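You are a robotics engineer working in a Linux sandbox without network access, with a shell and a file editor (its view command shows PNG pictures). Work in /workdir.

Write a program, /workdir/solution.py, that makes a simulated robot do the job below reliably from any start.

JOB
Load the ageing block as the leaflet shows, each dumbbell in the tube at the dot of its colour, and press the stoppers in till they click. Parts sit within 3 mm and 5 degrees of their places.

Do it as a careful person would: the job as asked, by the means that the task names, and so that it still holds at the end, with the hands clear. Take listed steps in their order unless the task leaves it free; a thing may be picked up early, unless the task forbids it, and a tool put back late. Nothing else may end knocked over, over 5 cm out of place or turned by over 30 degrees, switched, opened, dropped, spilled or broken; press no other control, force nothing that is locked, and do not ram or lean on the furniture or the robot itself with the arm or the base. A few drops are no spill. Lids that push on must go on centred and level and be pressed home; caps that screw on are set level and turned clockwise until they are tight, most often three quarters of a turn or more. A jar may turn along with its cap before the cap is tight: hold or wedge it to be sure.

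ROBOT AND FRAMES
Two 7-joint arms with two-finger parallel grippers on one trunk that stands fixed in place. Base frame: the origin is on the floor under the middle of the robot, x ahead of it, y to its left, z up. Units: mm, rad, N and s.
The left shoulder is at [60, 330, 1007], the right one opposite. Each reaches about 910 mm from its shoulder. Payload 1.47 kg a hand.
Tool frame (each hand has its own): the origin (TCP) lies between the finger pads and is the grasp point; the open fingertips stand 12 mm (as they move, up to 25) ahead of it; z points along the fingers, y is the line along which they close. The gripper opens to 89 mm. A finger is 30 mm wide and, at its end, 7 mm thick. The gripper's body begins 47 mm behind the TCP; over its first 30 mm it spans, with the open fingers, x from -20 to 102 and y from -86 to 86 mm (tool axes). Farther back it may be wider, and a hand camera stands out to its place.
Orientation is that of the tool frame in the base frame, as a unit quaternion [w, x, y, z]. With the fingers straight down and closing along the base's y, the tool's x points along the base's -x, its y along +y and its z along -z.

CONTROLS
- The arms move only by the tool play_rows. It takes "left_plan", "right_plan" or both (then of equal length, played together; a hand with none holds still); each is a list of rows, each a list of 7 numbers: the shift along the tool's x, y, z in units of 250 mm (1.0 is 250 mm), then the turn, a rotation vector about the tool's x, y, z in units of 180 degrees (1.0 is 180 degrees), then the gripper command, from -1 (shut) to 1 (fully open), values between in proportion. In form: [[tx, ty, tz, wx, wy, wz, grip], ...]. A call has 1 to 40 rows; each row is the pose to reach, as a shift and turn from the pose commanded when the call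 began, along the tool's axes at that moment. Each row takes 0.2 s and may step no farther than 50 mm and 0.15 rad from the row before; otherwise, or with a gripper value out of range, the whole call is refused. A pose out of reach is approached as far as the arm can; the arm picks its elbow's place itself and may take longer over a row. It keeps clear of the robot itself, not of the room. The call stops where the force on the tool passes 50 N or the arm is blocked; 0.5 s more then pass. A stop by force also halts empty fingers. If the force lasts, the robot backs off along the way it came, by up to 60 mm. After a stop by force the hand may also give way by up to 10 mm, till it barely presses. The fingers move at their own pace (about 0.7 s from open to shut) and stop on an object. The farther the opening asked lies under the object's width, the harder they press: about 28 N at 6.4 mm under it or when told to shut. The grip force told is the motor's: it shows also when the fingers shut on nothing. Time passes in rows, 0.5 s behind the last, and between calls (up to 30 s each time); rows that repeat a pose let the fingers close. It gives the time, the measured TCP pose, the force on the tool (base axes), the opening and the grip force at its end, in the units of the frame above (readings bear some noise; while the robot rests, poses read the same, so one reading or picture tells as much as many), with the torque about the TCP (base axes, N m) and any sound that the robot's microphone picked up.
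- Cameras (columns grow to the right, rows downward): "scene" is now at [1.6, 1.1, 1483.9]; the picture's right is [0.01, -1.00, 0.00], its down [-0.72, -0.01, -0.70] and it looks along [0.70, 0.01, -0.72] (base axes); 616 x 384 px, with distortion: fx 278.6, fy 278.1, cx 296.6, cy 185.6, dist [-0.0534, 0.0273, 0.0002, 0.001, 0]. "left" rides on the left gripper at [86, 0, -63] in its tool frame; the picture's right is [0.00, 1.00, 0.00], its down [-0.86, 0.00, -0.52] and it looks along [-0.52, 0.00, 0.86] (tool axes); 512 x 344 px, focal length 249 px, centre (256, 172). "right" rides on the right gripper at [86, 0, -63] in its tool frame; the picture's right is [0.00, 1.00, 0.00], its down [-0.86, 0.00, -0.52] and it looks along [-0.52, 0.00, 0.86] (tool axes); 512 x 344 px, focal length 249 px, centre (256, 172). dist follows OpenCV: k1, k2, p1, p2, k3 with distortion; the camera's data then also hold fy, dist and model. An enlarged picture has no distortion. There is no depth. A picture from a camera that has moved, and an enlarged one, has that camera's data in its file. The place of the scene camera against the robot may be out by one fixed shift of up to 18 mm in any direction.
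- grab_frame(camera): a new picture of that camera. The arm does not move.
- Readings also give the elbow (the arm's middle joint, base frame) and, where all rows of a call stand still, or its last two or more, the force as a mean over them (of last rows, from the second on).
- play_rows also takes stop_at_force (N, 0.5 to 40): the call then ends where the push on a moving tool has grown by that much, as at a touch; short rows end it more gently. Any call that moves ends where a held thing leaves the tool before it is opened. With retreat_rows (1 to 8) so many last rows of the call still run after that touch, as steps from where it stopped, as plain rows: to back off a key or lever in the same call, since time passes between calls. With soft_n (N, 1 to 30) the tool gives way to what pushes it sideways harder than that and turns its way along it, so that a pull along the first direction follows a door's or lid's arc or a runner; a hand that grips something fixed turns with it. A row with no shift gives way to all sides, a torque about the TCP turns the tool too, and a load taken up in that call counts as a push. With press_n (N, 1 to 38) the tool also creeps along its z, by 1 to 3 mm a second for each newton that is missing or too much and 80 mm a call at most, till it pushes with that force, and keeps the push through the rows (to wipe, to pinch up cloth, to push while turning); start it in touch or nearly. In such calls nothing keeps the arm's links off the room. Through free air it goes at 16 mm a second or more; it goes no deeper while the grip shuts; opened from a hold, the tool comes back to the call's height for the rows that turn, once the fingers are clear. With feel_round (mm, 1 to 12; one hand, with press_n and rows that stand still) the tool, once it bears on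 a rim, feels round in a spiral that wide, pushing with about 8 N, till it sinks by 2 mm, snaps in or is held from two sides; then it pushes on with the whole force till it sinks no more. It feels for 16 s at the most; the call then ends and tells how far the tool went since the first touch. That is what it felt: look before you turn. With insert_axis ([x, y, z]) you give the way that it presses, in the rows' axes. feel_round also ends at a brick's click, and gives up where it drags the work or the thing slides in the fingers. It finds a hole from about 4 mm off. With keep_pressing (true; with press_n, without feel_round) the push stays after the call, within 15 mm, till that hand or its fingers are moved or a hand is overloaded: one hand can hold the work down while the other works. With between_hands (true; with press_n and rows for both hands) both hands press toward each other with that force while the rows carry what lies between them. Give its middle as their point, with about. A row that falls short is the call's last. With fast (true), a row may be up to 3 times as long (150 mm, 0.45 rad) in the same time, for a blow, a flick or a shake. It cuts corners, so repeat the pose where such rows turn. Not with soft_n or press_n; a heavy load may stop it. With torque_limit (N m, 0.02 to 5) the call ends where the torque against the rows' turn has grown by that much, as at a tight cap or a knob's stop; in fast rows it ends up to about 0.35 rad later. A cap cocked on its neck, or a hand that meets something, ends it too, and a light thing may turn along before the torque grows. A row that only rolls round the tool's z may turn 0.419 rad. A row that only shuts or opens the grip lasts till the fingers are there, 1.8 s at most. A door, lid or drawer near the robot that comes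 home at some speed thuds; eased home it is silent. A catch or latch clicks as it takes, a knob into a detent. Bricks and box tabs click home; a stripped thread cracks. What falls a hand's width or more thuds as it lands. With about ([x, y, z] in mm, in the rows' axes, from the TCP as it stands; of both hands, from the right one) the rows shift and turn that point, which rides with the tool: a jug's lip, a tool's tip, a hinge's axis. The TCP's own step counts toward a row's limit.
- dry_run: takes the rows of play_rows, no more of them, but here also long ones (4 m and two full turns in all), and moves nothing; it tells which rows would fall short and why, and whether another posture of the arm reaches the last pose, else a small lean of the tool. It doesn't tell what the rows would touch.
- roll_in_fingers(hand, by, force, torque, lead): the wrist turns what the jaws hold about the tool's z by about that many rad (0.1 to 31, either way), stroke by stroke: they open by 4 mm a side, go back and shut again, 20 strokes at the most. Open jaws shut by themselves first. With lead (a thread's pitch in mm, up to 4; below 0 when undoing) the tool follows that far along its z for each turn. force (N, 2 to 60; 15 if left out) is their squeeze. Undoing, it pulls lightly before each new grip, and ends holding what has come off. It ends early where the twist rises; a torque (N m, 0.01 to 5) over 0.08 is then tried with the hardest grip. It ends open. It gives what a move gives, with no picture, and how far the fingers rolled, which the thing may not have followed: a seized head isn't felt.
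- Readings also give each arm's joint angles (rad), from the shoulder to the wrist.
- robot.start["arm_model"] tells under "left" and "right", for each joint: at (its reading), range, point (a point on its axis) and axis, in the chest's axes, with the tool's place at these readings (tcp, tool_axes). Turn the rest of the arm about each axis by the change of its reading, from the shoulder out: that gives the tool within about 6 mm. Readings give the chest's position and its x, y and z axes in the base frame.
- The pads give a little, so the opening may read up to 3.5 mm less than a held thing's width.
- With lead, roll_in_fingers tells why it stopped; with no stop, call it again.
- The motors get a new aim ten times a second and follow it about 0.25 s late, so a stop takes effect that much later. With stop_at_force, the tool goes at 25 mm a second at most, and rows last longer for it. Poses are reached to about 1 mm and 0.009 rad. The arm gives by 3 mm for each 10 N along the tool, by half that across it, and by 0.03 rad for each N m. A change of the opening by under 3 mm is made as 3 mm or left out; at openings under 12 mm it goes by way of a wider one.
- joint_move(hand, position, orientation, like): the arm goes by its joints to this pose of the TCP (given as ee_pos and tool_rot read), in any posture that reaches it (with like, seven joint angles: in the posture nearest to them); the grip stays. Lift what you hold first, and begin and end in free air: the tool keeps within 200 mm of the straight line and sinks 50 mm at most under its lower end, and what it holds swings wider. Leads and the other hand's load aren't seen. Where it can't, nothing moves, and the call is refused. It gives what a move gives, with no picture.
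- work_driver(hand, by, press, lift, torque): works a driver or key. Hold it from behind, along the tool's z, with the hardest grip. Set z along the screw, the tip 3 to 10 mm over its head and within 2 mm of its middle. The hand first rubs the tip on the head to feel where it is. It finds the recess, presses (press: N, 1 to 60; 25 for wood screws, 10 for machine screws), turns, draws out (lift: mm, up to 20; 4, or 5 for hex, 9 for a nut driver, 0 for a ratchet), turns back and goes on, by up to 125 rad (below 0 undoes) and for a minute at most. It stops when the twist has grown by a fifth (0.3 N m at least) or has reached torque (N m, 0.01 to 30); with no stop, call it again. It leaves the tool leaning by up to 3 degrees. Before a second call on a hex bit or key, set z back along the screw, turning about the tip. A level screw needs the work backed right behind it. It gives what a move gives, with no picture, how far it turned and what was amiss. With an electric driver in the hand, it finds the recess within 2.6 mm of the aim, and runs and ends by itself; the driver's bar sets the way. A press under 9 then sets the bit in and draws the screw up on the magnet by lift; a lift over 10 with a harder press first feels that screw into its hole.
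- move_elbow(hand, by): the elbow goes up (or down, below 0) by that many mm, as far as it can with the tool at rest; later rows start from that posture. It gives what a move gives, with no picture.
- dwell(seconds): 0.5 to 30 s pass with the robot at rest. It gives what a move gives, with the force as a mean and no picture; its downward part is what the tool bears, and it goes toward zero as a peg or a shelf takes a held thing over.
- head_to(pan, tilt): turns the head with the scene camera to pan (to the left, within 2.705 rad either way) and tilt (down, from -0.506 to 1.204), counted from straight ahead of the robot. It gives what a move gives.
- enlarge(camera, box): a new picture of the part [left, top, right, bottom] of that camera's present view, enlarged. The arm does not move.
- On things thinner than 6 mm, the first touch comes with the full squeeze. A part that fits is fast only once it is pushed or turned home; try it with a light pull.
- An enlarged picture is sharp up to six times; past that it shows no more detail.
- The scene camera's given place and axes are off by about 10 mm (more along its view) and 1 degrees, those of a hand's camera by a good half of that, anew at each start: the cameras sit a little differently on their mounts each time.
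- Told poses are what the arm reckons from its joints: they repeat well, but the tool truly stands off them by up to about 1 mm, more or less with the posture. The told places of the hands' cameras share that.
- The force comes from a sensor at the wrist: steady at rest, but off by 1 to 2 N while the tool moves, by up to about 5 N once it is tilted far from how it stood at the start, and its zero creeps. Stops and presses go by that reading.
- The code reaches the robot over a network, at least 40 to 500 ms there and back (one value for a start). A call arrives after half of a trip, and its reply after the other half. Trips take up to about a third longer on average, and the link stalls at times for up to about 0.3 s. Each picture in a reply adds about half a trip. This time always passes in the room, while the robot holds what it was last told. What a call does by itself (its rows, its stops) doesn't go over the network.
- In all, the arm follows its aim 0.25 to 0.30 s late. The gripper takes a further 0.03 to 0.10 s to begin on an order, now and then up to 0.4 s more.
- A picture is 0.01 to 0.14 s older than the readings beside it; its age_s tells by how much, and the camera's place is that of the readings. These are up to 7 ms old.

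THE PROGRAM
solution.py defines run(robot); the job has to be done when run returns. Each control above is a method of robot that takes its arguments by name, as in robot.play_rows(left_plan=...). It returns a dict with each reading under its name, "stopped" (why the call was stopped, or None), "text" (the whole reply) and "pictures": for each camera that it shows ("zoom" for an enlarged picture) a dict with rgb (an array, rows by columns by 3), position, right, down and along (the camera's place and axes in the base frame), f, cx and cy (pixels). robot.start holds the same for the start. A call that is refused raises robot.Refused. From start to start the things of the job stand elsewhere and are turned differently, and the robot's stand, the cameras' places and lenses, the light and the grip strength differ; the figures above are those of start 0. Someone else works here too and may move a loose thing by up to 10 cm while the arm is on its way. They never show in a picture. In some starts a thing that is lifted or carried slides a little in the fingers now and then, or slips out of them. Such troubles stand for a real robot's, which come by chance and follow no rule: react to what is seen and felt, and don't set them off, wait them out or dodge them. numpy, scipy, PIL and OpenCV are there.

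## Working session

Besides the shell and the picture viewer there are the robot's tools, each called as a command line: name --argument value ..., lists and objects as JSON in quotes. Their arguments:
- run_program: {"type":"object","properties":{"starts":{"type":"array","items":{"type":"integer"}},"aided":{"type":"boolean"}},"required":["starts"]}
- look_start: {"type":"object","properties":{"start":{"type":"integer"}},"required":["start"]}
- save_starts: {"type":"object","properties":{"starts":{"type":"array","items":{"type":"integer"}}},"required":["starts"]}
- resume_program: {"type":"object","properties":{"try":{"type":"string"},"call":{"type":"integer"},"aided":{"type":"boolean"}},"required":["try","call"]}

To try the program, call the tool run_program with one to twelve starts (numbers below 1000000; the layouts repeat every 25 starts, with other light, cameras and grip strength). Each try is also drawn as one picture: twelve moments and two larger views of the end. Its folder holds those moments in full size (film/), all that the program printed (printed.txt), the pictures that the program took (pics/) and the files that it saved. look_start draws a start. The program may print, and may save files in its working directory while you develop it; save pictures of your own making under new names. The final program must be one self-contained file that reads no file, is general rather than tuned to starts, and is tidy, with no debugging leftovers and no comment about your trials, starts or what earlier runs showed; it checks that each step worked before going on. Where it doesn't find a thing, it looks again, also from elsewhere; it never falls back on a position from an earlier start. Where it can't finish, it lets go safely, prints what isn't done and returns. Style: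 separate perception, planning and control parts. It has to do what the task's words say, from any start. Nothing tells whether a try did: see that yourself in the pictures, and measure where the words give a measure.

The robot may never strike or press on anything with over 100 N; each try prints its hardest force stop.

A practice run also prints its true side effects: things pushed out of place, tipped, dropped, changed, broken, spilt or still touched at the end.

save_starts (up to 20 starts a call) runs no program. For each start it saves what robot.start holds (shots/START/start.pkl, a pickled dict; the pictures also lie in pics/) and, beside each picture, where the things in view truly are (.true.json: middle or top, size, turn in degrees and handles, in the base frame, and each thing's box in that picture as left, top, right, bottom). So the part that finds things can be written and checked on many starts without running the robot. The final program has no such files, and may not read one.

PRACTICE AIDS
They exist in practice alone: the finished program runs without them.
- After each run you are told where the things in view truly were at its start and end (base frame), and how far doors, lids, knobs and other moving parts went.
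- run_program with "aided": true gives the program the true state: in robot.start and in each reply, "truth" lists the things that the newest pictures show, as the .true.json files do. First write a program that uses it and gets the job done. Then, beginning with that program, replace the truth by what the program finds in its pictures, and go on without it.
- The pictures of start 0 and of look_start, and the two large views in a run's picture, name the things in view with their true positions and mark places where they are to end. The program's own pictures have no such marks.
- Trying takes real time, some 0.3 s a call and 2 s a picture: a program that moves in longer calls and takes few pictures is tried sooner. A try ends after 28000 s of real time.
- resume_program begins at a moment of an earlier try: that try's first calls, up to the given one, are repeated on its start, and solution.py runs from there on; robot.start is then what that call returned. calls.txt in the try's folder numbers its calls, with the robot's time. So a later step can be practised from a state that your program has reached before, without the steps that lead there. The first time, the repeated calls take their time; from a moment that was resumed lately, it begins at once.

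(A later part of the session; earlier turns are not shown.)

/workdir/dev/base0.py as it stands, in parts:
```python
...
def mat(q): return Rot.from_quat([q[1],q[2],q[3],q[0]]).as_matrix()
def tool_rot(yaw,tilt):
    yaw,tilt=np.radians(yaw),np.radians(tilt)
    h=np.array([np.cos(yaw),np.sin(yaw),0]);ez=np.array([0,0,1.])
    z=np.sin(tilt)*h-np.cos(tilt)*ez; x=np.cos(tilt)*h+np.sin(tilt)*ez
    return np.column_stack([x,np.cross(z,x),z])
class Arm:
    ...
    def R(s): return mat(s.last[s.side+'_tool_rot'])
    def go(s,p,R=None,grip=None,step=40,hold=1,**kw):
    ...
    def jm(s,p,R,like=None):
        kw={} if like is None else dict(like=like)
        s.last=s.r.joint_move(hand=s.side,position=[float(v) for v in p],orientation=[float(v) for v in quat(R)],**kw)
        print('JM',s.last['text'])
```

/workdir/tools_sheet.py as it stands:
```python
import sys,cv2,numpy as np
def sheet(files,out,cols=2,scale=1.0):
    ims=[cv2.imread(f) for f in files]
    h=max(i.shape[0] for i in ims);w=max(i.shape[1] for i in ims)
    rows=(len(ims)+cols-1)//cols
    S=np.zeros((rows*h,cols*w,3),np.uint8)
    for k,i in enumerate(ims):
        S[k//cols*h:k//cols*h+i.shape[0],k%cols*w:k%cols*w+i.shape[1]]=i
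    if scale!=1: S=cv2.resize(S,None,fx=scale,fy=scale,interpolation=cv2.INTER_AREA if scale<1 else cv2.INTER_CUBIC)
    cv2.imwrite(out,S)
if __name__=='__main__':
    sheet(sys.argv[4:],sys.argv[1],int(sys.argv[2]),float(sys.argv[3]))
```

View /workdir/pics/s.png

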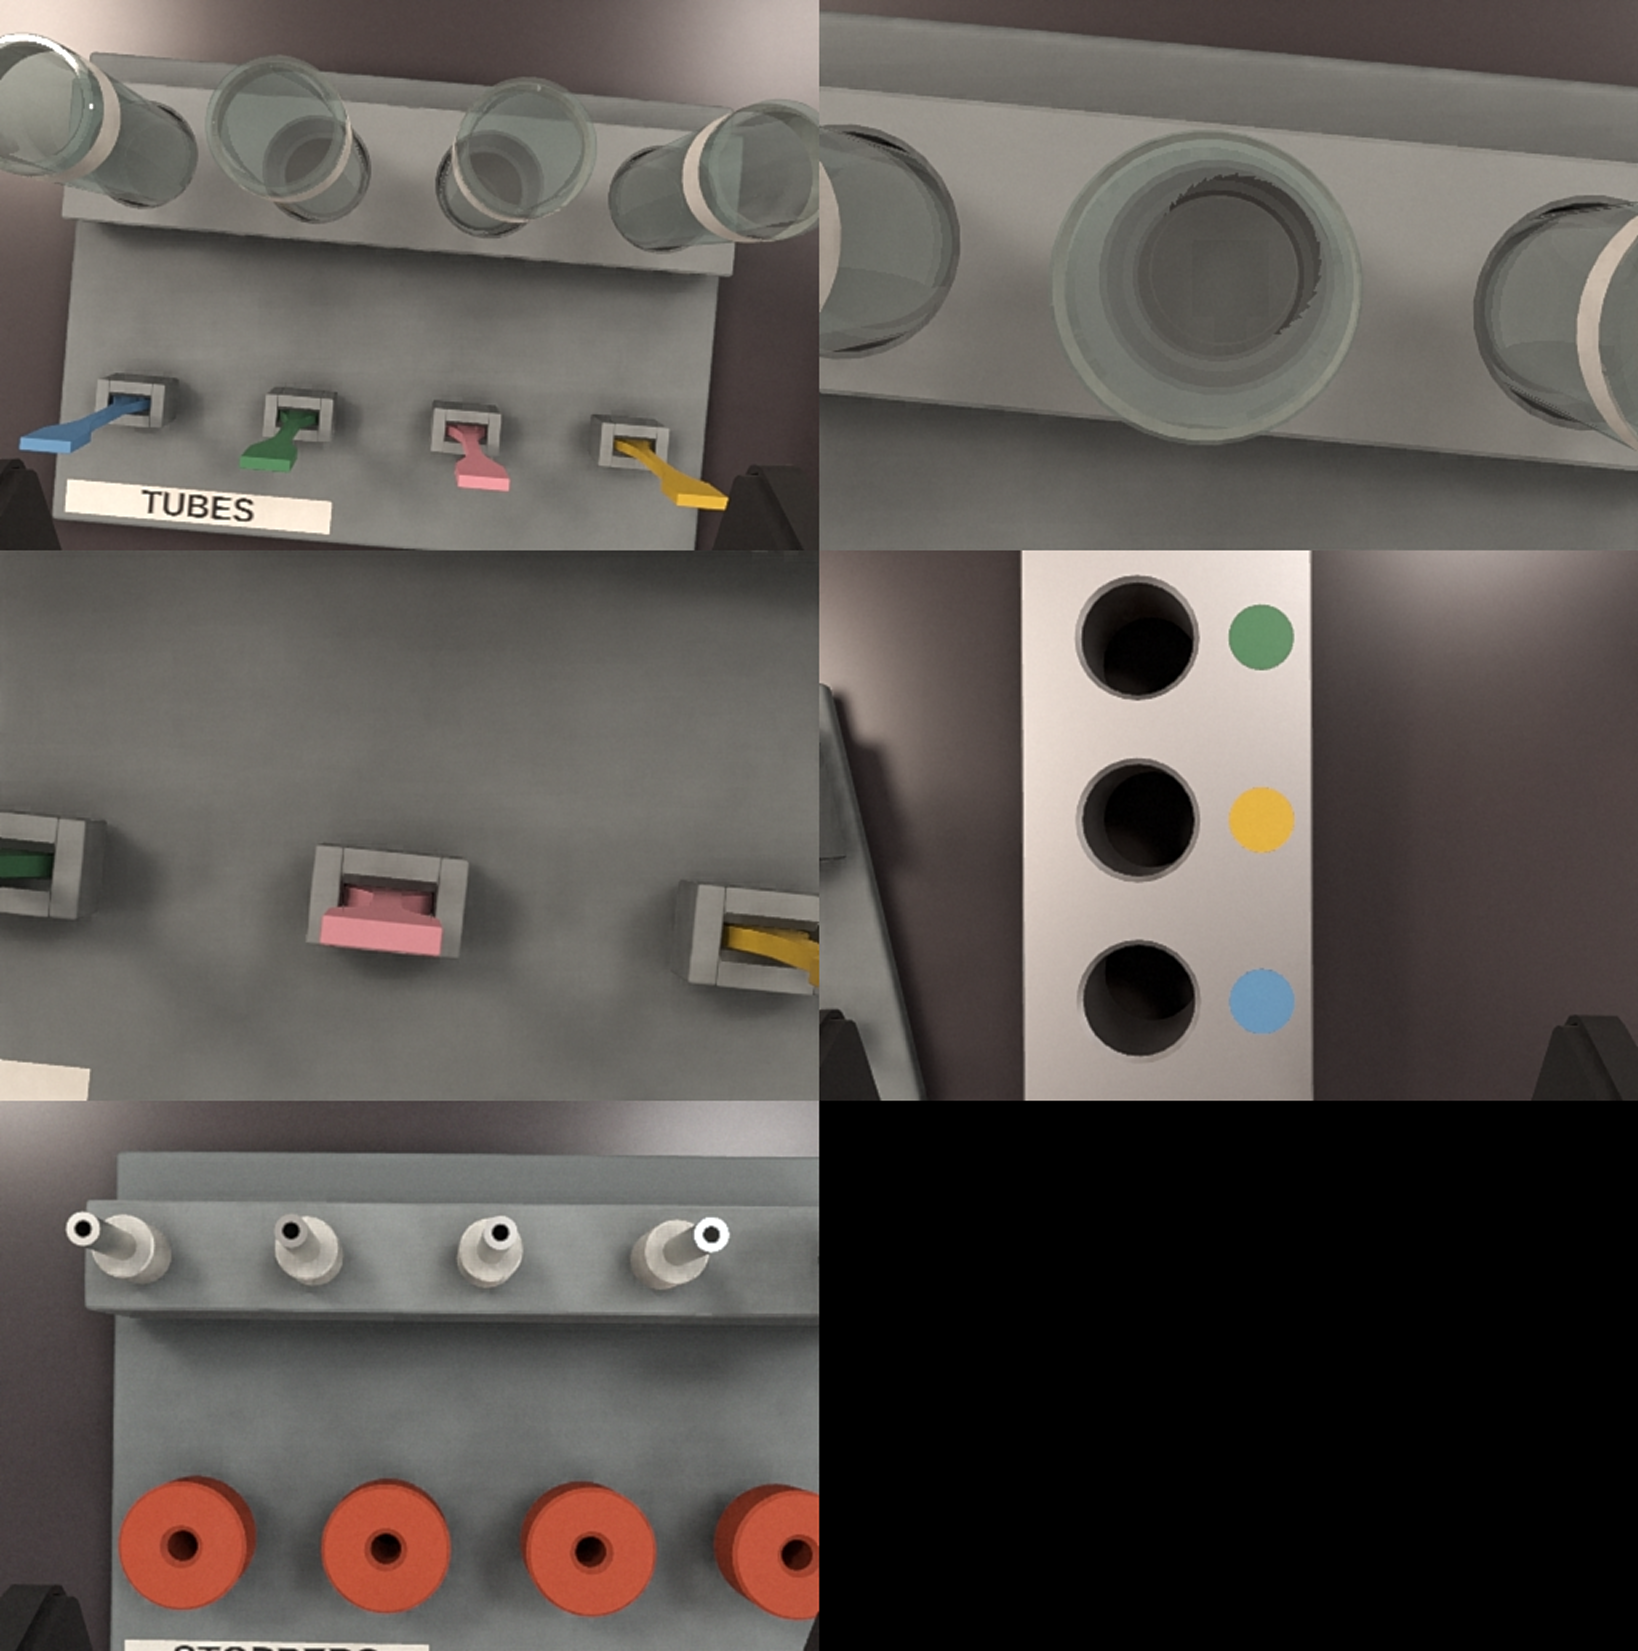

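View /workdir/runs/004_start0/film.png

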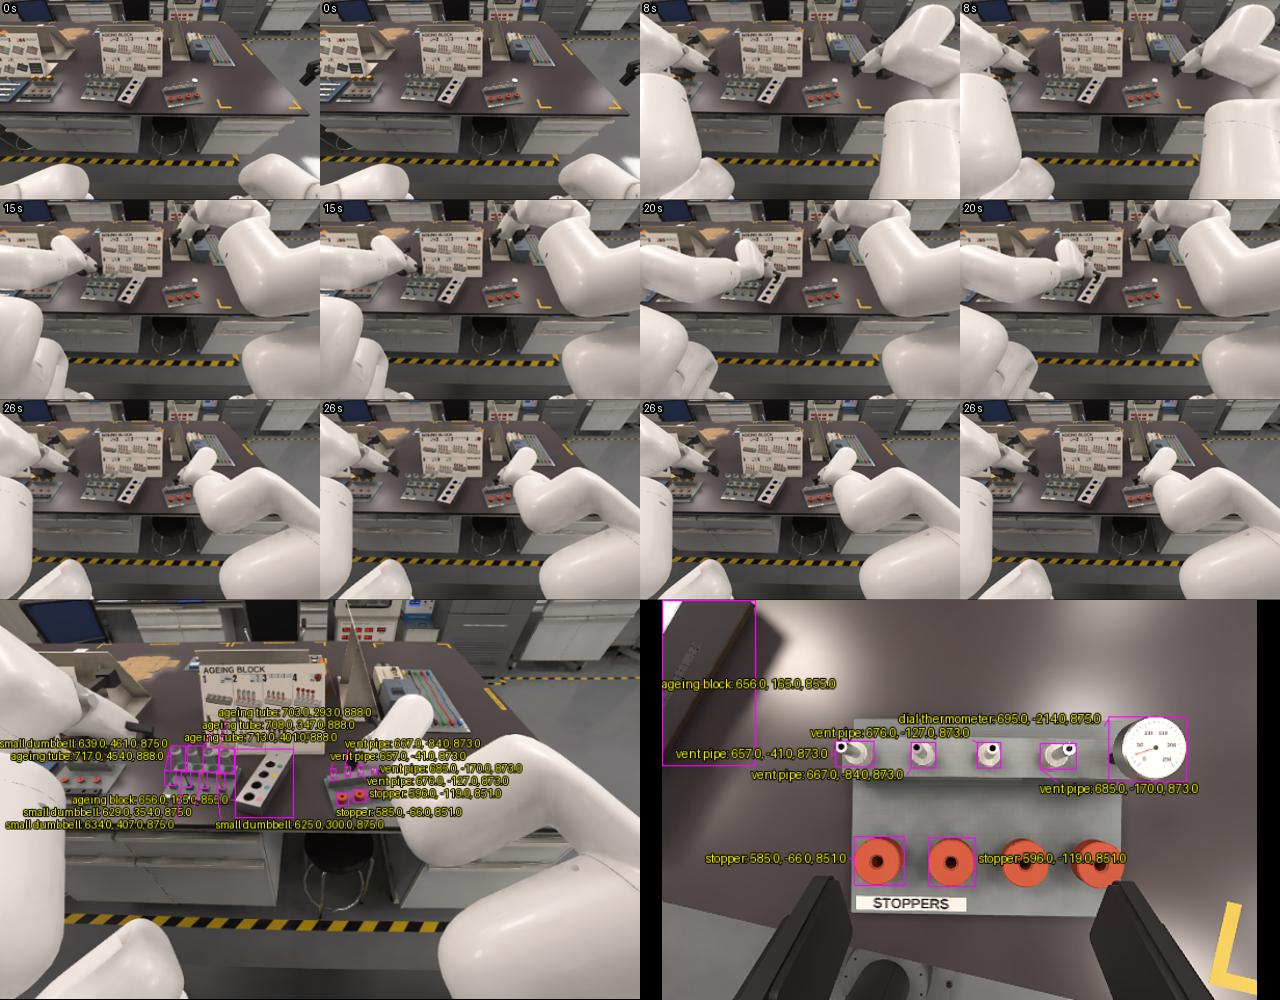

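```bash
cd /workdir; cat dev/base0.py > solution.py; cat >> solution.py <<'E'
import pickle
def run(robot):
    L=Arm(robot,'left');Rr=Arm(robot,'right')
    cam=robot.start['pictures']['scene']
    P=cam['position']+cam['along']*520
    x=-cam['along'];z=cam['right'];R=np.column_stack([x,np.cross(z,x),z])
    L.jm(P,R)
    out=[]
    for g in (1,-0.1,-0.35,-0.7,-1):
        L.go(P,R,grip=g,hold=4)
        r=robot.enlarge(camera='scene',box=[297-75,186-47,297+25,186+47]); out.append((L.last,r['pictures']['zoom']))
        r=robot.grab_frame(camera='left'); out.append((L.last,r['pictures']['left']))
    R2=R@Rot.from_rotvec([0,0,np.pi/2]).as_matrix()
    L.go(P,R2,grip=-0.35)
    r=robot.enlarge(camera='scene',box=[297-120,186-70,297+30,186+70]); out.append((L.last,r['pictures']['zoom']))
    pickle.dump(out,open('fing.pkl','wb'))
E
```

```text
(no output)
```

run_program --starts '[0]'

```text
start 0: the program ran to its end; ended at 21 s after 18 calls; force stops 0; side effects: none; picture: runs/005_start0/film.png
truly, at the start (base frame, mm): ageing block middle [656.0, 165.0, 855.0], turned -18.0 degrees; ageing tube middle [717.0, 454.0, 888.0], turned -95.0 degrees; small dumbbell middle [629.0, 354.0, 875.0], turned -95.0 degrees; vent pipe middle [657.0, -41.0, 873.0], turned -78.0 degrees; ageing tube middle [713.0, 401.0, 888.0], turned -95.0 degrees; small dumbbell middle [639.0, 461.0, 875.0], turned -95.0 degrees; vent pipe middle [667.0, -84.0, 873.0], turned -78.0 degrees; ageing tube middle [708.0, 347.0, 888.0], turned -95.0 degrees; small dumbbell middle [625.0, 300.0, 875.0], turned -95.0 degrees; vent pipe middle [676.0, -127.0, 873.0], turned -78.0 degrees; ageing tube middle [703.0, 293.0, 888.0], turned -95.0 degrees; small dumbbell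 middle [634.0, 407.0, 875.0], turned -95.0 degrees; vent pipe middle [685.0, -170.0, 873.0], turned -78.0 degrees; dial thermometer middle [695.0, -214.0, 875.0], turned -78.0 degrees; stopper middle [585.0, -66.0, 851.0], turned -78.0 degrees; stopper middle [596.0, -119.0, 851.0], turned -78.0 degrees
truly, at the end (base frame, mm): ageing block middle [656.0, 165.0, 855.0], turned -18.0 degrees; ageing tube middle [717.0, 454.0, 888.0], turned -95.0 degrees; vent pipe middle [657.0, -41.0, 873.0], turned -78.0 degrees; ageing tube middle [713.0, 401.0, 888.0], turned -95.0 degrees; small dumbbell middle [639.0, 461.0, 875.0], turned -95.0 degrees; vent pipe middle [667.0, -84.0, 873.0], turned -78.0 degrees; ageing tube middle [708.0, 347.0, 888.0], turned -95.0 degrees; vent pipe middle [676.0, -127.0, 873.0], turned -78.0 degrees; ageing tube middle [703.0, 293.0, 888.0], turned -95.0 degrees; vent pipe middle [685.0, -170.0, 873.0], turned -78.0 degrees; dial thermometer middle [695.0, -214.0, 875.0], turned -78.0 degrees; stopper middle [585.0, -66.0, 851.0], turned -78.0 degrees; stopper middle [596.0, -119.0, 851.0], turned -78.0 degrees; stopper middle [608.0, -172.0, 851.0], turned -78.0 degrees; stopper middle [619.0, -225.0, 851.0], turned -78.0 degrees; parts board middle [633.0, -139.0, 850.0], turned -78.0 degrees
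JM clock: 6.5
left_ee_pos: [363.1, 4.2, 1110.5]
left_tool_rot: [0.273, 0.278, -0.65, 0.653]
left_contact_force: [-0.7, 0.4, 1.1]
left_torque: [0.17, -0.01, 0.11]
left_opening: 88.8
left_finger_force: 0.1
left_joint angles: [-0.977, -0.972, 1.025, 2.677, 2.218, 2.096, -2.707]
left_elbow: [-29.9, 117.1, 1194.8]
right_ee_pos: [395.3, -548.7, 1159.6]
right_tool_rot: [-0.001, -0.001, 1.0, -0.001]
right_contact_force: [-0.1, -0.3, 0.0]
right_torque: [0.04, -0.01, 0.0]
right_opening: 88.8
right_finger_force: 0.0
right_joint angles: [-0.883, -0.225, 0.255, 1.714, 0.054, 1.646, 2.512]
right_elbow: [60.1, -309.3, 1304.0]
chest position: [-0.0, 0.1, 1006.8]
chest axes: [[1.0, 0.0, 0.0], [0.0, 1.0, 0.0], [0.0, 0.0, 1.0]]
head pan, tilt: [0.01, 0.803]
GO left [ 363.1    4.8 1110.1] -> [ 363.     5.4 1109.5] rot err [-0.0024  0.0011 -0.0017] None [] t 8.3 0.84 [-0.979, -0.972, 1.025, 2.679, 2.217, 2.098, -2.709] F [-1.1, 0.7, 1.0] 88.8
GO left [ 363.1    4.8 1110.1] -> [ 362.7    4.9 1110.4] rot err [ 0.0029 -0.0002  0.0037] None [] t 10.5 0.54 [-0.969, -0.977, 1.016, 2.683, 2.218, 2.087, -2.702] F [-0.9, 0.8, 0.7] 39.6
GO left [ 363.1    4.8 1110.1] -> [ 363.     5.  1110.1] rot err [ 0.0029 -0.0002  0.0037] None [] t 12.9 0.58 [-0.97, -0.976, 1.018, 2.681, 2.217, 2.087, -2.704] F [-1.1, 0.7, 0.7] 28.9
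GO left [ 363.1    4.8 1110.1] -> [ 363.6    4.2 1110. ] rot err [ 0.0028  0.0011 -0.0039] None [] t 15.1 0.54 [-0.981, -0.969, 1.025, 2.672, 2.211, 2.094, -2.709] F [-0.9, 0.9, 0.7] 13.7
GO left [ 363.1    4.8 1110.1] -> [ 362.9    5.1 1109.9] rot err [-0.0061  0.0011 -0.0032] None [] t 17.4 0.64 [-0.977, -0.963, 1.025, 2.679, 2.215, 2.098, -2.714] F [-1.2, 0.7, 0.7] 0.0
GO left [ 363.1    4.8 1110.1] -> [ 363.3    5.1 1110.5] rot err [4.000e-04 5.745e-01 8.300e-03] None [] t 20.3 1.2 [-1.279, -1.63, 1.229, 2.752, 3.054, 2.443, -3.058] F [-1.1, 0.5, 1.1] 28.9
```

```bash
cd /workdir; d=$(ls -d runs/* | tail -1); ls $d; cat > dev/fing.py <<'E'
import pickle,sys,cv2,numpy as np
sys.path.insert(0,'dev')
from base0 import *
out=pickle.load(open(sys.argv[1]+'/fing.pkl','rb'))
ims=[]
for last,p in out:
    if p['f']<300: continue
    R=mat(last['left_tool_rot']);P=np.array(last['left_ee_pos'])
    C=np.column_stack([p['right'],p['down'],p['along']])
    side=len(ims)==5
    zz,yy=np.meshgrid(np.arange(-120,50,.3),np.arange(-90,90,.3) if not side else np.arange(-60,120,.3))
    X=P+zz[...,None]*R[:,2]+yy[...,None]*R[:,0 if side else 1]
    c=(X-p['position'])@C
    im=cv2.remap(p['rgb'],(c[...,0]/c[...,2]*p['f']+p['cx']).astype('f4'),(c[...,1]/c[...,2]*p['f']+p['cy']).astype('f4'),cv2.INTER_CUBIC)
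    im=(255*(im/255.)**.55).astype('u1')
    for k in range(0,600,1):
        pass
    for z in range(-120,50,10): cv2.line(im,(int((z+120)/.3),0),(int((z+120)/.3),600),(255,0,0) if z==0 else (0,160,0),1)
    for y in range(0,180,10): cv2.line(im,(0,int(y/.3)),(600,int(y/.3)),(255,0,0) if y==(60 if side else 90) else (0,160,0),1)
    cv2.putText(im,str(last['left_opening']),(10,30),0,1,(255,255,0),2)
    ims.append(im[...,::-1])
cv2.imwrite('pics/s.png',np.vstack([np.hstack(ims[:3]),np.hstack(ims[3:])]))
E
python3 dev/fing.py $d; python3 tools_sheet.py pics/s2.png 3 1 $d/pics/0{0[1-9],1*}_left.png
```

```text
calls.txt
film
film.png
fing.pkl
pics
printed.txt
solution.py
```

View /workdir/pics/s.png

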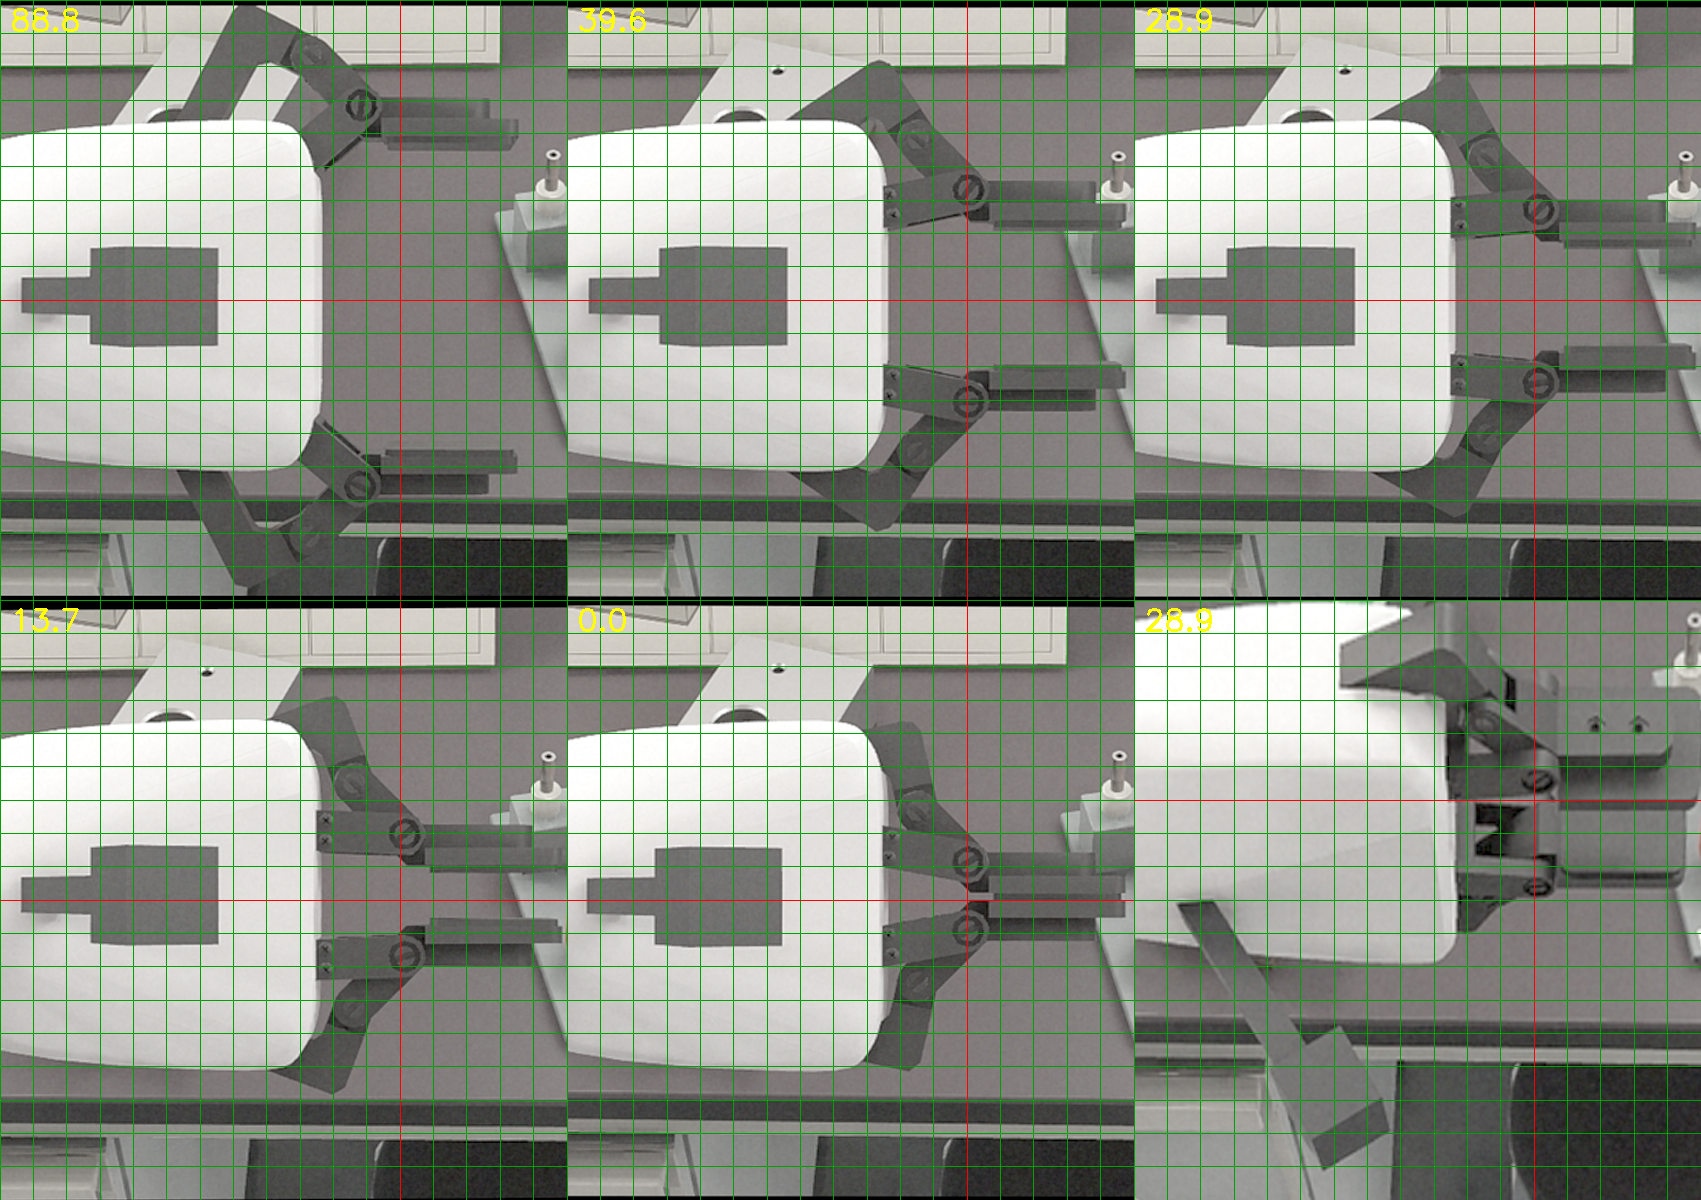

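```bash
cd /workdir; sed -i 's/^        print(.JM.,s.last\[.text.\])/        print("JM",s.side,s.p,s.last[s.side+"_joint angles"],s.last["stopped"],s.last["clock"])/' dev/base0.py; cat dev/base0.py > solution.py; cat >> solution.py <<'E'
import pickle
def run(robot):
    A={s:Arm(robot,s) for s in ('left','right')}
    out=[]
    def snap(a,tag,zoom=1):
        if zoom==1: r=robot.grab_frame(camera=a.side);p=r['pictures'][a.side]
        else: r=robot.enlarge(camera=a.side,box=[256-256/zoom,172-172/zoom,256+256/zoom,172+172/zoom]);p=r['pictures']['zoom']
        out.append(dict(tag=tag,side=a.side,pic=p,last={k:v for k,v in a.last.items() if k not in('pictures',)},truth=r.get('truth'),keys=list(r)))
        return r
    def view(a,target,dist,yaw,tilt,off=(0,0)):
        R=tool_rot(yaw,tilt); al=R@np.array([-.5165,0,.8563]); 
        a.go(np.array(target)-al*dist-R@np.array([86,0,-63])+R[:,1]*off[0],R)
    for s,sg in (('left',1),('right',-1)):
        A[s].jm([430,sg*380,1170],tool_rot(0,31),[0,-0.3,0,1.3,0,1.0,0])
    truth=robot.start['truth']
    if isinstance(truth,dict): truth=truth['things']
    B=[t for t in truth if t['name']=='ageing block']
    for s,sg in (('left',1),('right',-1)):
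        a=A[s]
        a.go([600,sg*200+60,1200],tool_rot(0,31))
        r=snap(a,'over')
        t=r['truth']; t=t['things'] if isinstance(t,dict) else t
        B+=[x for x in t if x['name']=='ageing block']
        c=np.array(B[0]['centre'])+[0,0,25]
        rad=np.degrees(np.arctan2(c[1]-sg*330,c[0]-60))
        for yaw,tilt,d in ((0,31,300),(-45,31,220),(-20,55,230),(0,31,200),(45,31,220),(20,12,200)):
            view(a,c,d,rad*.8+yaw,tilt); snap(a,'cal')
        a.go([430,sg*380,1170],tool_rot(0,31))
    pickle.dump(out,open('data.pkl','wb'))
E
```

```text
(no output)
```

run_program --starts '[0]' --aided true

```text
start 0: the program ran to its end; ended at 47 s after 32 calls; force stops 0; side effects: none; picture: runs/006_start0/film.png
truly, at the start (base frame, mm): ageing block middle [656.0, 165.0, 855.0], turned -18.0 degrees; ageing tube middle [717.0, 454.0, 888.0], turned -95.0 degrees; small dumbbell middle [629.0, 354.0, 875.0], turned -95.0 degrees; vent pipe middle [657.0, -41.0, 873.0], turned -78.0 degrees; ageing tube middle [713.0, 401.0, 888.0], turned -95.0 degrees; small dumbbell middle [639.0, 461.0, 875.0], turned -95.0 degrees; vent pipe middle [667.0, -84.0, 873.0], turned -78.0 degrees; ageing tube middle [708.0, 347.0, 888.0], turned -95.0 degrees; small dumbbell middle [625.0, 300.0, 875.0], turned -95.0 degrees; vent pipe middle [676.0, -127.0, 873.0], turned -78.0 degrees; ageing tube middle [703.0, 293.0, 888.0], turned -95.0 degrees; small dumbbell middle [634.0, 407.0, 875.0], turned -95.0 degrees; vent pipe middle [685.0, -170.0, 873.0], turned -78.0 degrees; dial thermometer middle [695.0, -214.0, 875.0], turned -78.0 degrees; stopper middle [585.0, -66.0, 851.0], turned -78.0 degrees; stopper middle [596.0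, -119.0, 851.0], turned -78.0 degrees
truly, at the end (base frame, mm): ageing block middle [656.0, 165.0, 855.0], turned -18.0 degrees; ageing tube middle [717.0, 454.0, 888.0], turned -95.0 degrees; small dumbbell middle [629.0, 354.0, 875.0], turned -95.0 degrees; vent pipe middle [657.0, -41.0, 873.0], turned -78.0 degrees; ageing tube middle [713.0, 401.0, 888.0], turned -95.0 degrees; small dumbbell middle [639.0, 461.0, 875.0], turned -95.0 degrees; vent pipe middle [667.0, -84.0, 873.0], turned -78.0 degrees; ageing tube middle [708.0, 347.0, 888.0], turned -95.0 degrees; small dumbbell middle [625.0, 300.0, 875.0], turned -95.0 degrees; vent pipe middle [676.0, -127.0, 873.0], turned -78.0 degrees; ageing tube middle [703.0, 293.0, 888.0], turned -95.0 degrees; small dumbbell middle [634.0, 407.0, 875.0], turned -95.0 degrees; vent pipe middle [685.0, -170.0, 873.0], turned -78.0 degrees; dial thermometer middle [695.0, -214.0, 875.0], turned -78.0 degrees; stopper middle [585.0, -66.0, 851.0], turned -78.0 degrees; stopper middle [596.0, -119.0, 851.0], turned -78.0 degrees
 0.0017 -0.0035] None [] t 13.0 0.82 [1.007, 0.274, -1.009, 1.866, 0.855, 0.965, -1.401] F [0.6, -1.4, -0.5] 88.8
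GO left [579.2 213.7 983.7] -> [579.2 213.7 983.6] rot err [0.0054 0.0022 0.0032] None [] t 15.2 0.69 [1.424, -0.264, -1.101, 2.346, 1.703, 0.04, -2.028] F [0.8, -2.4, -0.7] 88.8
GO left [616.  173.8 981.7] -> [615.6 174.1 981.5] rot err [-0.0001 -0.0031 -0.0023] None [] t 17.6 0.86 [0.794, 0.047, -0.518, 2.175, -0.031, 0.382, 0.091] F [0.5, -1.8, -0.5] 88.8
GO left [ 621.6  143.  1001.7] -> [ 621.6  142.2 1002.4] rot err [-0.     -0.001   0.0005] None [] t 20.1 0.72 [0.956, 0.218, -0.539, 1.84, -0.457, 0.864, 1.271] F [0.2, -1.1, -0.9] 88.8
GO left [650.5 164.3 989.5] -> [651.4 165.1 990. ] rot err [ 0.002  -0.0013  0.0021] None [] t 22.2 0.65 [0.634, 0.353, -0.396, 1.606, 0.058, 1.014, 0.382] F [0.6, -0.6, -0.5] 88.8
GO left [ 430  380 1170] -> [ 429.8  380.1 1169.4] rot err [-0.0039 -0.0037 -0.0011] None [] t 25.2 0.99 [0.492, -0.841, -0.405, 2.279, -0.401, 1.124, 0.206] F [0.7, -1.7, -1.0] 88.8
GO right [ 600 -140 1200] -> [ 599.3 -139.8 1201.4] rot err [ 0.0033 -0.0018  0.003 ] None [] t 28.0 1.32 [1.121, -0.04, -0.689, 1.604, -0.269, 1.079, 0.492] F [-0.2, -1.2, -0.6] 88.8
GO right [ 621.3  143.5 1081.7] -> [ 621.3  143.5 1081.8] rot err [0.0034 0.0006 0.0019] None [] t 30.9 0.94 [1.033, 0.567, -0.468, 1.204, 0.223, 0.883, 0.049] F [-0.5, -1.2, 0.2] 88.8
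GO right [ 616.2  174.4 1001.7] -> [ 616.7  173.4 1001.7] rot err [-0.     -0.0012 -0.002 ] None [] t 33.2 0.8 [1.121, 0.998, -0.688, 0.712, 0.113, 1.243, 1.004] F [-0.6, -0.9, -0.2] 88.8
GO right [567.  146.5 983.7] -> [566.8 146.7 983.9] rot err [-0.0034 -0.0001  0.0007] None [] t 35.4 0.74 [1.744, 0.695, -1.096, 1.873, -0.222, 0.141, 1.014] F [-0.8, -1.9, -0.3] 88.8
GO right [621.2 143.5 981.7] -> [621.5 143.9 982.1] rot err [-0.0027 -0.0012  0.0022] None [] t 37.7 0.65 [0.922, 0.576, -0.265, 1.438, 0.086, 0.611, 0.122] F [-0.5, -1.1, 0.0] 88.8
GO right [ 646.6  125.2 1001.7] -> [ 646.4  124.9 1001.2] rot err [ 0.0008 -0.0027 -0.0037] None [] t 40.1 0.73 [0.469, 0.688, 0.157, 1.148, 0.332, 0.934, -0.913] F [-0.2, -0.8, 0.5] 88.8
GO right [652.5 160.6 989.5] -> [649.5 148.7 993.1] rot err [ 0.0993 -0.0422  0.1346] None [] t 41.9 0.65 [0.641, 1.11, -0.005, 0.347, 0.145, 1.403, -0.4] F [-0.3, -0.6, 0.3] 88.8
GO right [ 430 -380 1170] -> [ 429.4 -379.7 1170.6] rot err [-0.0033 -0.0037 -0.003 ] None [] t 46.5 1.7 [0.199, -0.775, -0.237, 2.292, -0.182, 1.066, 0.026] F [-0.8, -0.9, 0.1] 88.8
```

```bash
cd /workdir; d=$(ls -d runs/* | tail -1); python3 tools_sheet.py pics/s.png 4 .9 $(ls $d/pics/*.png | grep -v 000_); python3 -c "
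import pickle
o=pickle.load(open('$d/data.pkl','rb'))
print(o[0]['keys'],o[1]['truth'])"
```

```text
['stopped', 'text', 'taken', 'truth', 'pictures'] [{'name': 'ageing block', 'centre': [656.0, 165.0, 855.0], 'size': [250.0, 80.0, 50.0], 'yaw': -18.0, 'tilt': 0, 'foot_top_z': [830.0, 880.0]}, {'name': 'ageing tube', 'centre': [717.0, 454.0, 888.0], 'size': [30.0, 30.0, 100.0], 'yaw': -95.0, 'tilt': 0, 'foot_top_z': [838.0, 938.0]}, {'name': 'small dumbbell', 'centre': [629.0, 354.0, 875.0], 'size': [12.0, 3.0, 75.0], 'yaw': -95.0, 'tilt': 0, 'foot_top_z': [838.0, 913.0]}, {'name': 'vent pipe', 'centre': [657.0, -41.0, 873.0], 'size': [15.0, 15.0, 65.0], 'yaw': -78.0, 'tilt': 0, 'foot_top_z': [841.0, 906.0]}, {'name': 'ageing tube', 'centre': [713.0, 401.0, 888.0], 'size': [30.0, 30.0, 100.0], 'yaw': -95.0, 'tilt': 0, 'foot_top_z': [838.0, 938.0]}, {'name': 'small dumbbell', 'centre': [639.0, 461.0, 875.0], 'size': [12.0, 3.0, 75.0], 'yaw': -95.0, 'tilt': 0, 'foot_top_z': [838.0, 913.0]}, {'name': 'vent pipe', 'centre': [667.0, -84.0, 873.0], 'size': [15.0, 15.0, 65.0], 'yaw': -78.0, 'tilt': 0, 'foot_top_z': [841.0, 906.0]}, {'name': 'ageing tube', 'centre': [708.0, 347.0, 888.0], 'size': [30.0, 30.0, 100.0], 'yaw': -95.0, 'tilt': 0, 'foot_top_z': [838.0, 938.0]}, {'name': 'small dumbbell', 'centre': [625.0, 300.0, 875.0], 'size': [12.0, 3.0, 75.0], 'yaw': -95.0, 'tilt': 0, 'foot_top_z': [838.0, 913.0]}, {'name': 'vent pipe', 'centre': [676.0, -127.0, 873.0], 'size': [15.0, 15.0, 65.0], 'yaw': -78.0, 'tilt': 0, 'foot_top_z': [841.0, 906.0]}, {'name': 'ageing tube', 'centre': [703.0, 293.0, 888.0], 'size': [30.0, 30.0, 100.0], 'yaw': -95.0, 'tilt': 0, 'foot_top_z': [838.0, 938.0]}, {'name': 'small dumbbell', 'centre': [634.0, 407.0, 875.0], 'size': [12.0, 3.0, 75.0], 'yaw':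 -95.0, 'tilt': 0, 'foot_top_z': [838.0, 913.0]}, {'name': 'vent pipe', 'centre': [685.0, -170.0, 873.0], 'size': [15.0, 15.0, 65.0], 'yaw': -78.0, 'tilt': 0, 'foot_top_z': [841.0, 906.0]}, {'name': 'dial thermometer', 'centre': [695.0, -214.0, 875.0], 'size': [36.0, 36.0, 73.0], 'yaw': -78.0, 'tilt': 2, 'foot_top_z': [837.0, 912.0]}, {'name': 'stopper', 'centre': [585.0, -66.0, 851.0], 'size': [34.0, 34.0, 26.0], 'yaw': -78.0, 'tilt': 0, 'foot_top_z': [838.0, 864.0]}, {'name': 'stopper', 'centre': [596.0, -119.0, 851.0], 'size': [34.0, 34.0, 26.0], 'yaw': -78.0, 'tilt': 0, 'foot_top_z': [838.0, 864.0]}]
```

View /workdir/pics/s.png

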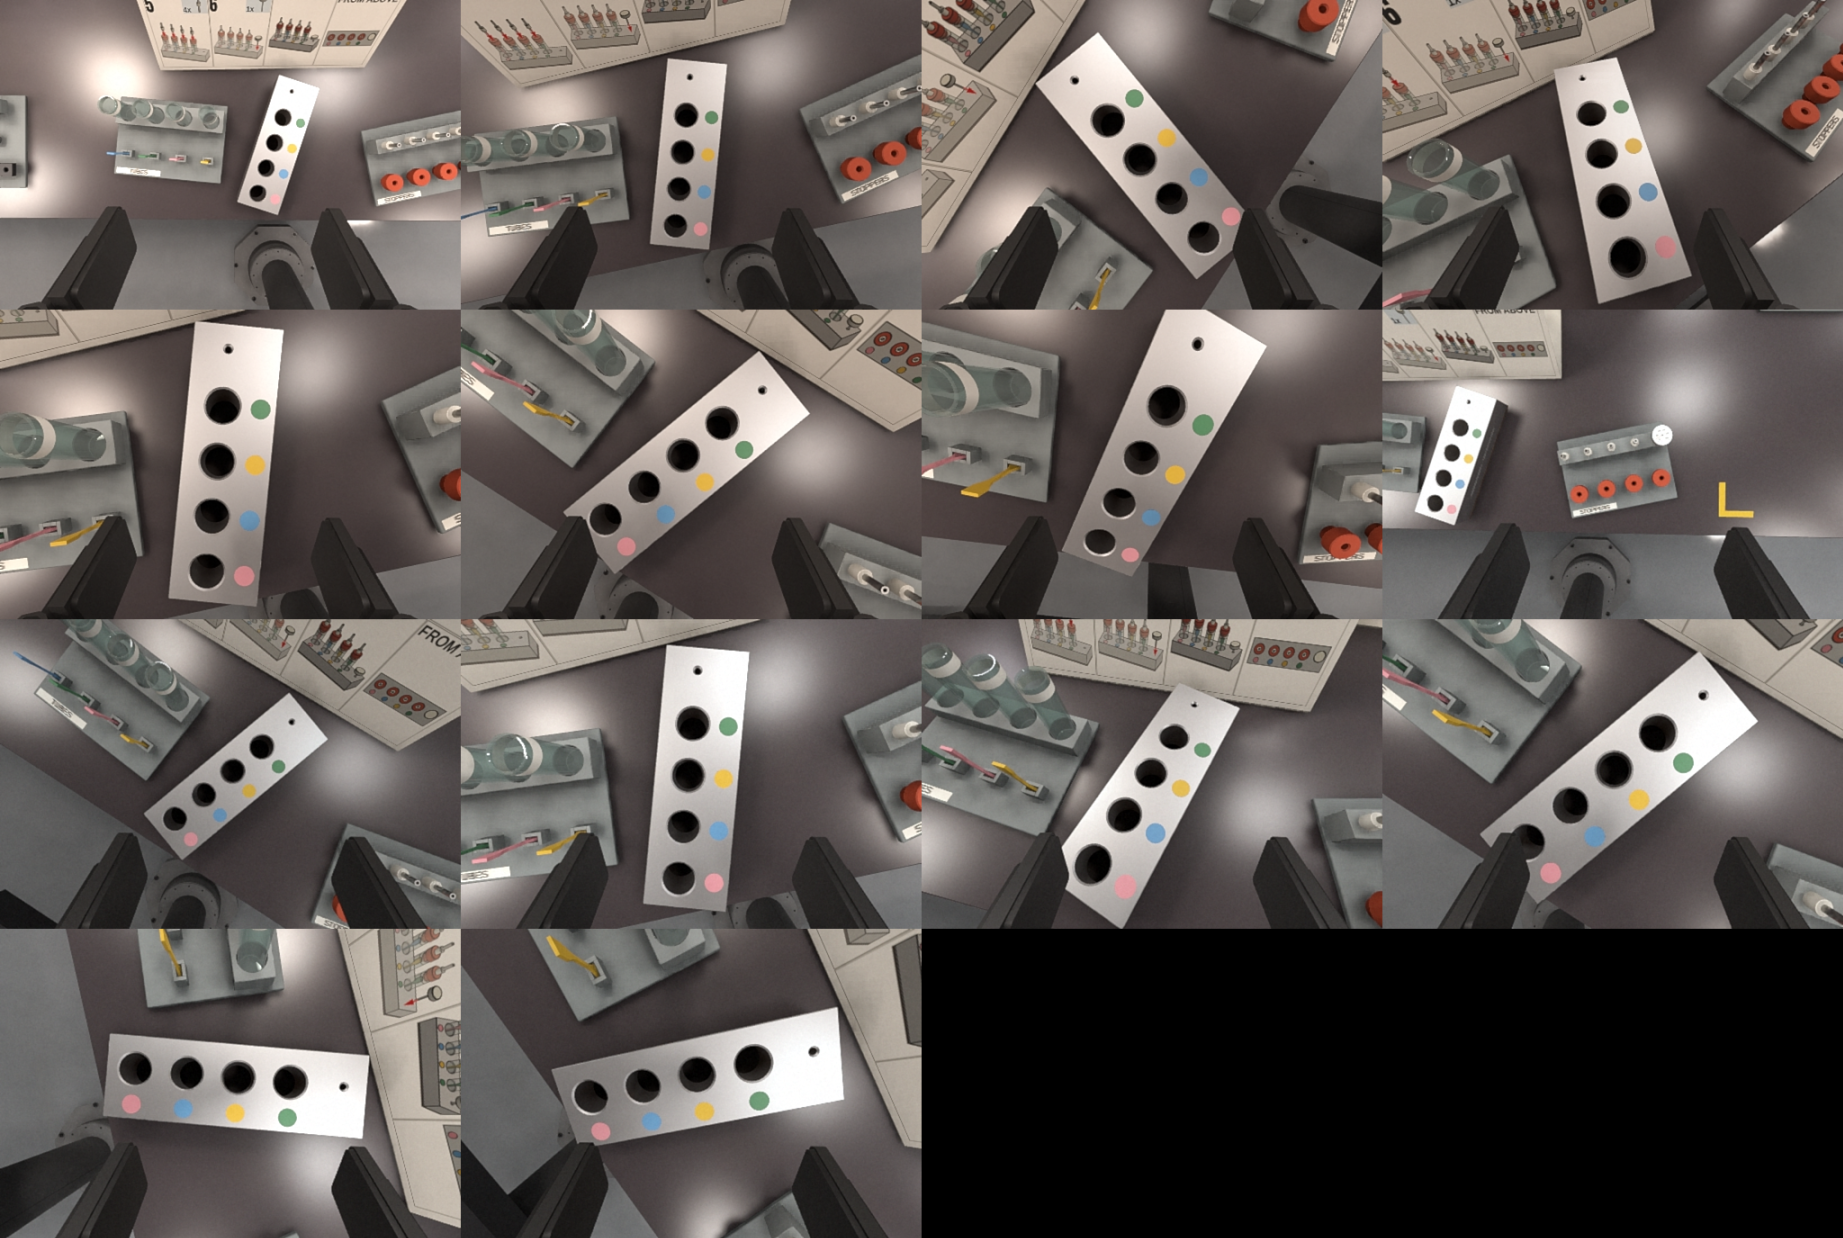

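```bash
cd /workdir; sed -i '1i _log=[]\ndef print(*a): _log.append(" ".join(map(str,a))); open("log.txt","w").write("\\n".join(_log))' solution.py dev/base0.py; head -3 solution.py
```

```text
_log=[]
def print(*a): _log.append(" ".join(map(str,a))); open("log.txt","w").write("\n".join(_log))
import time
```

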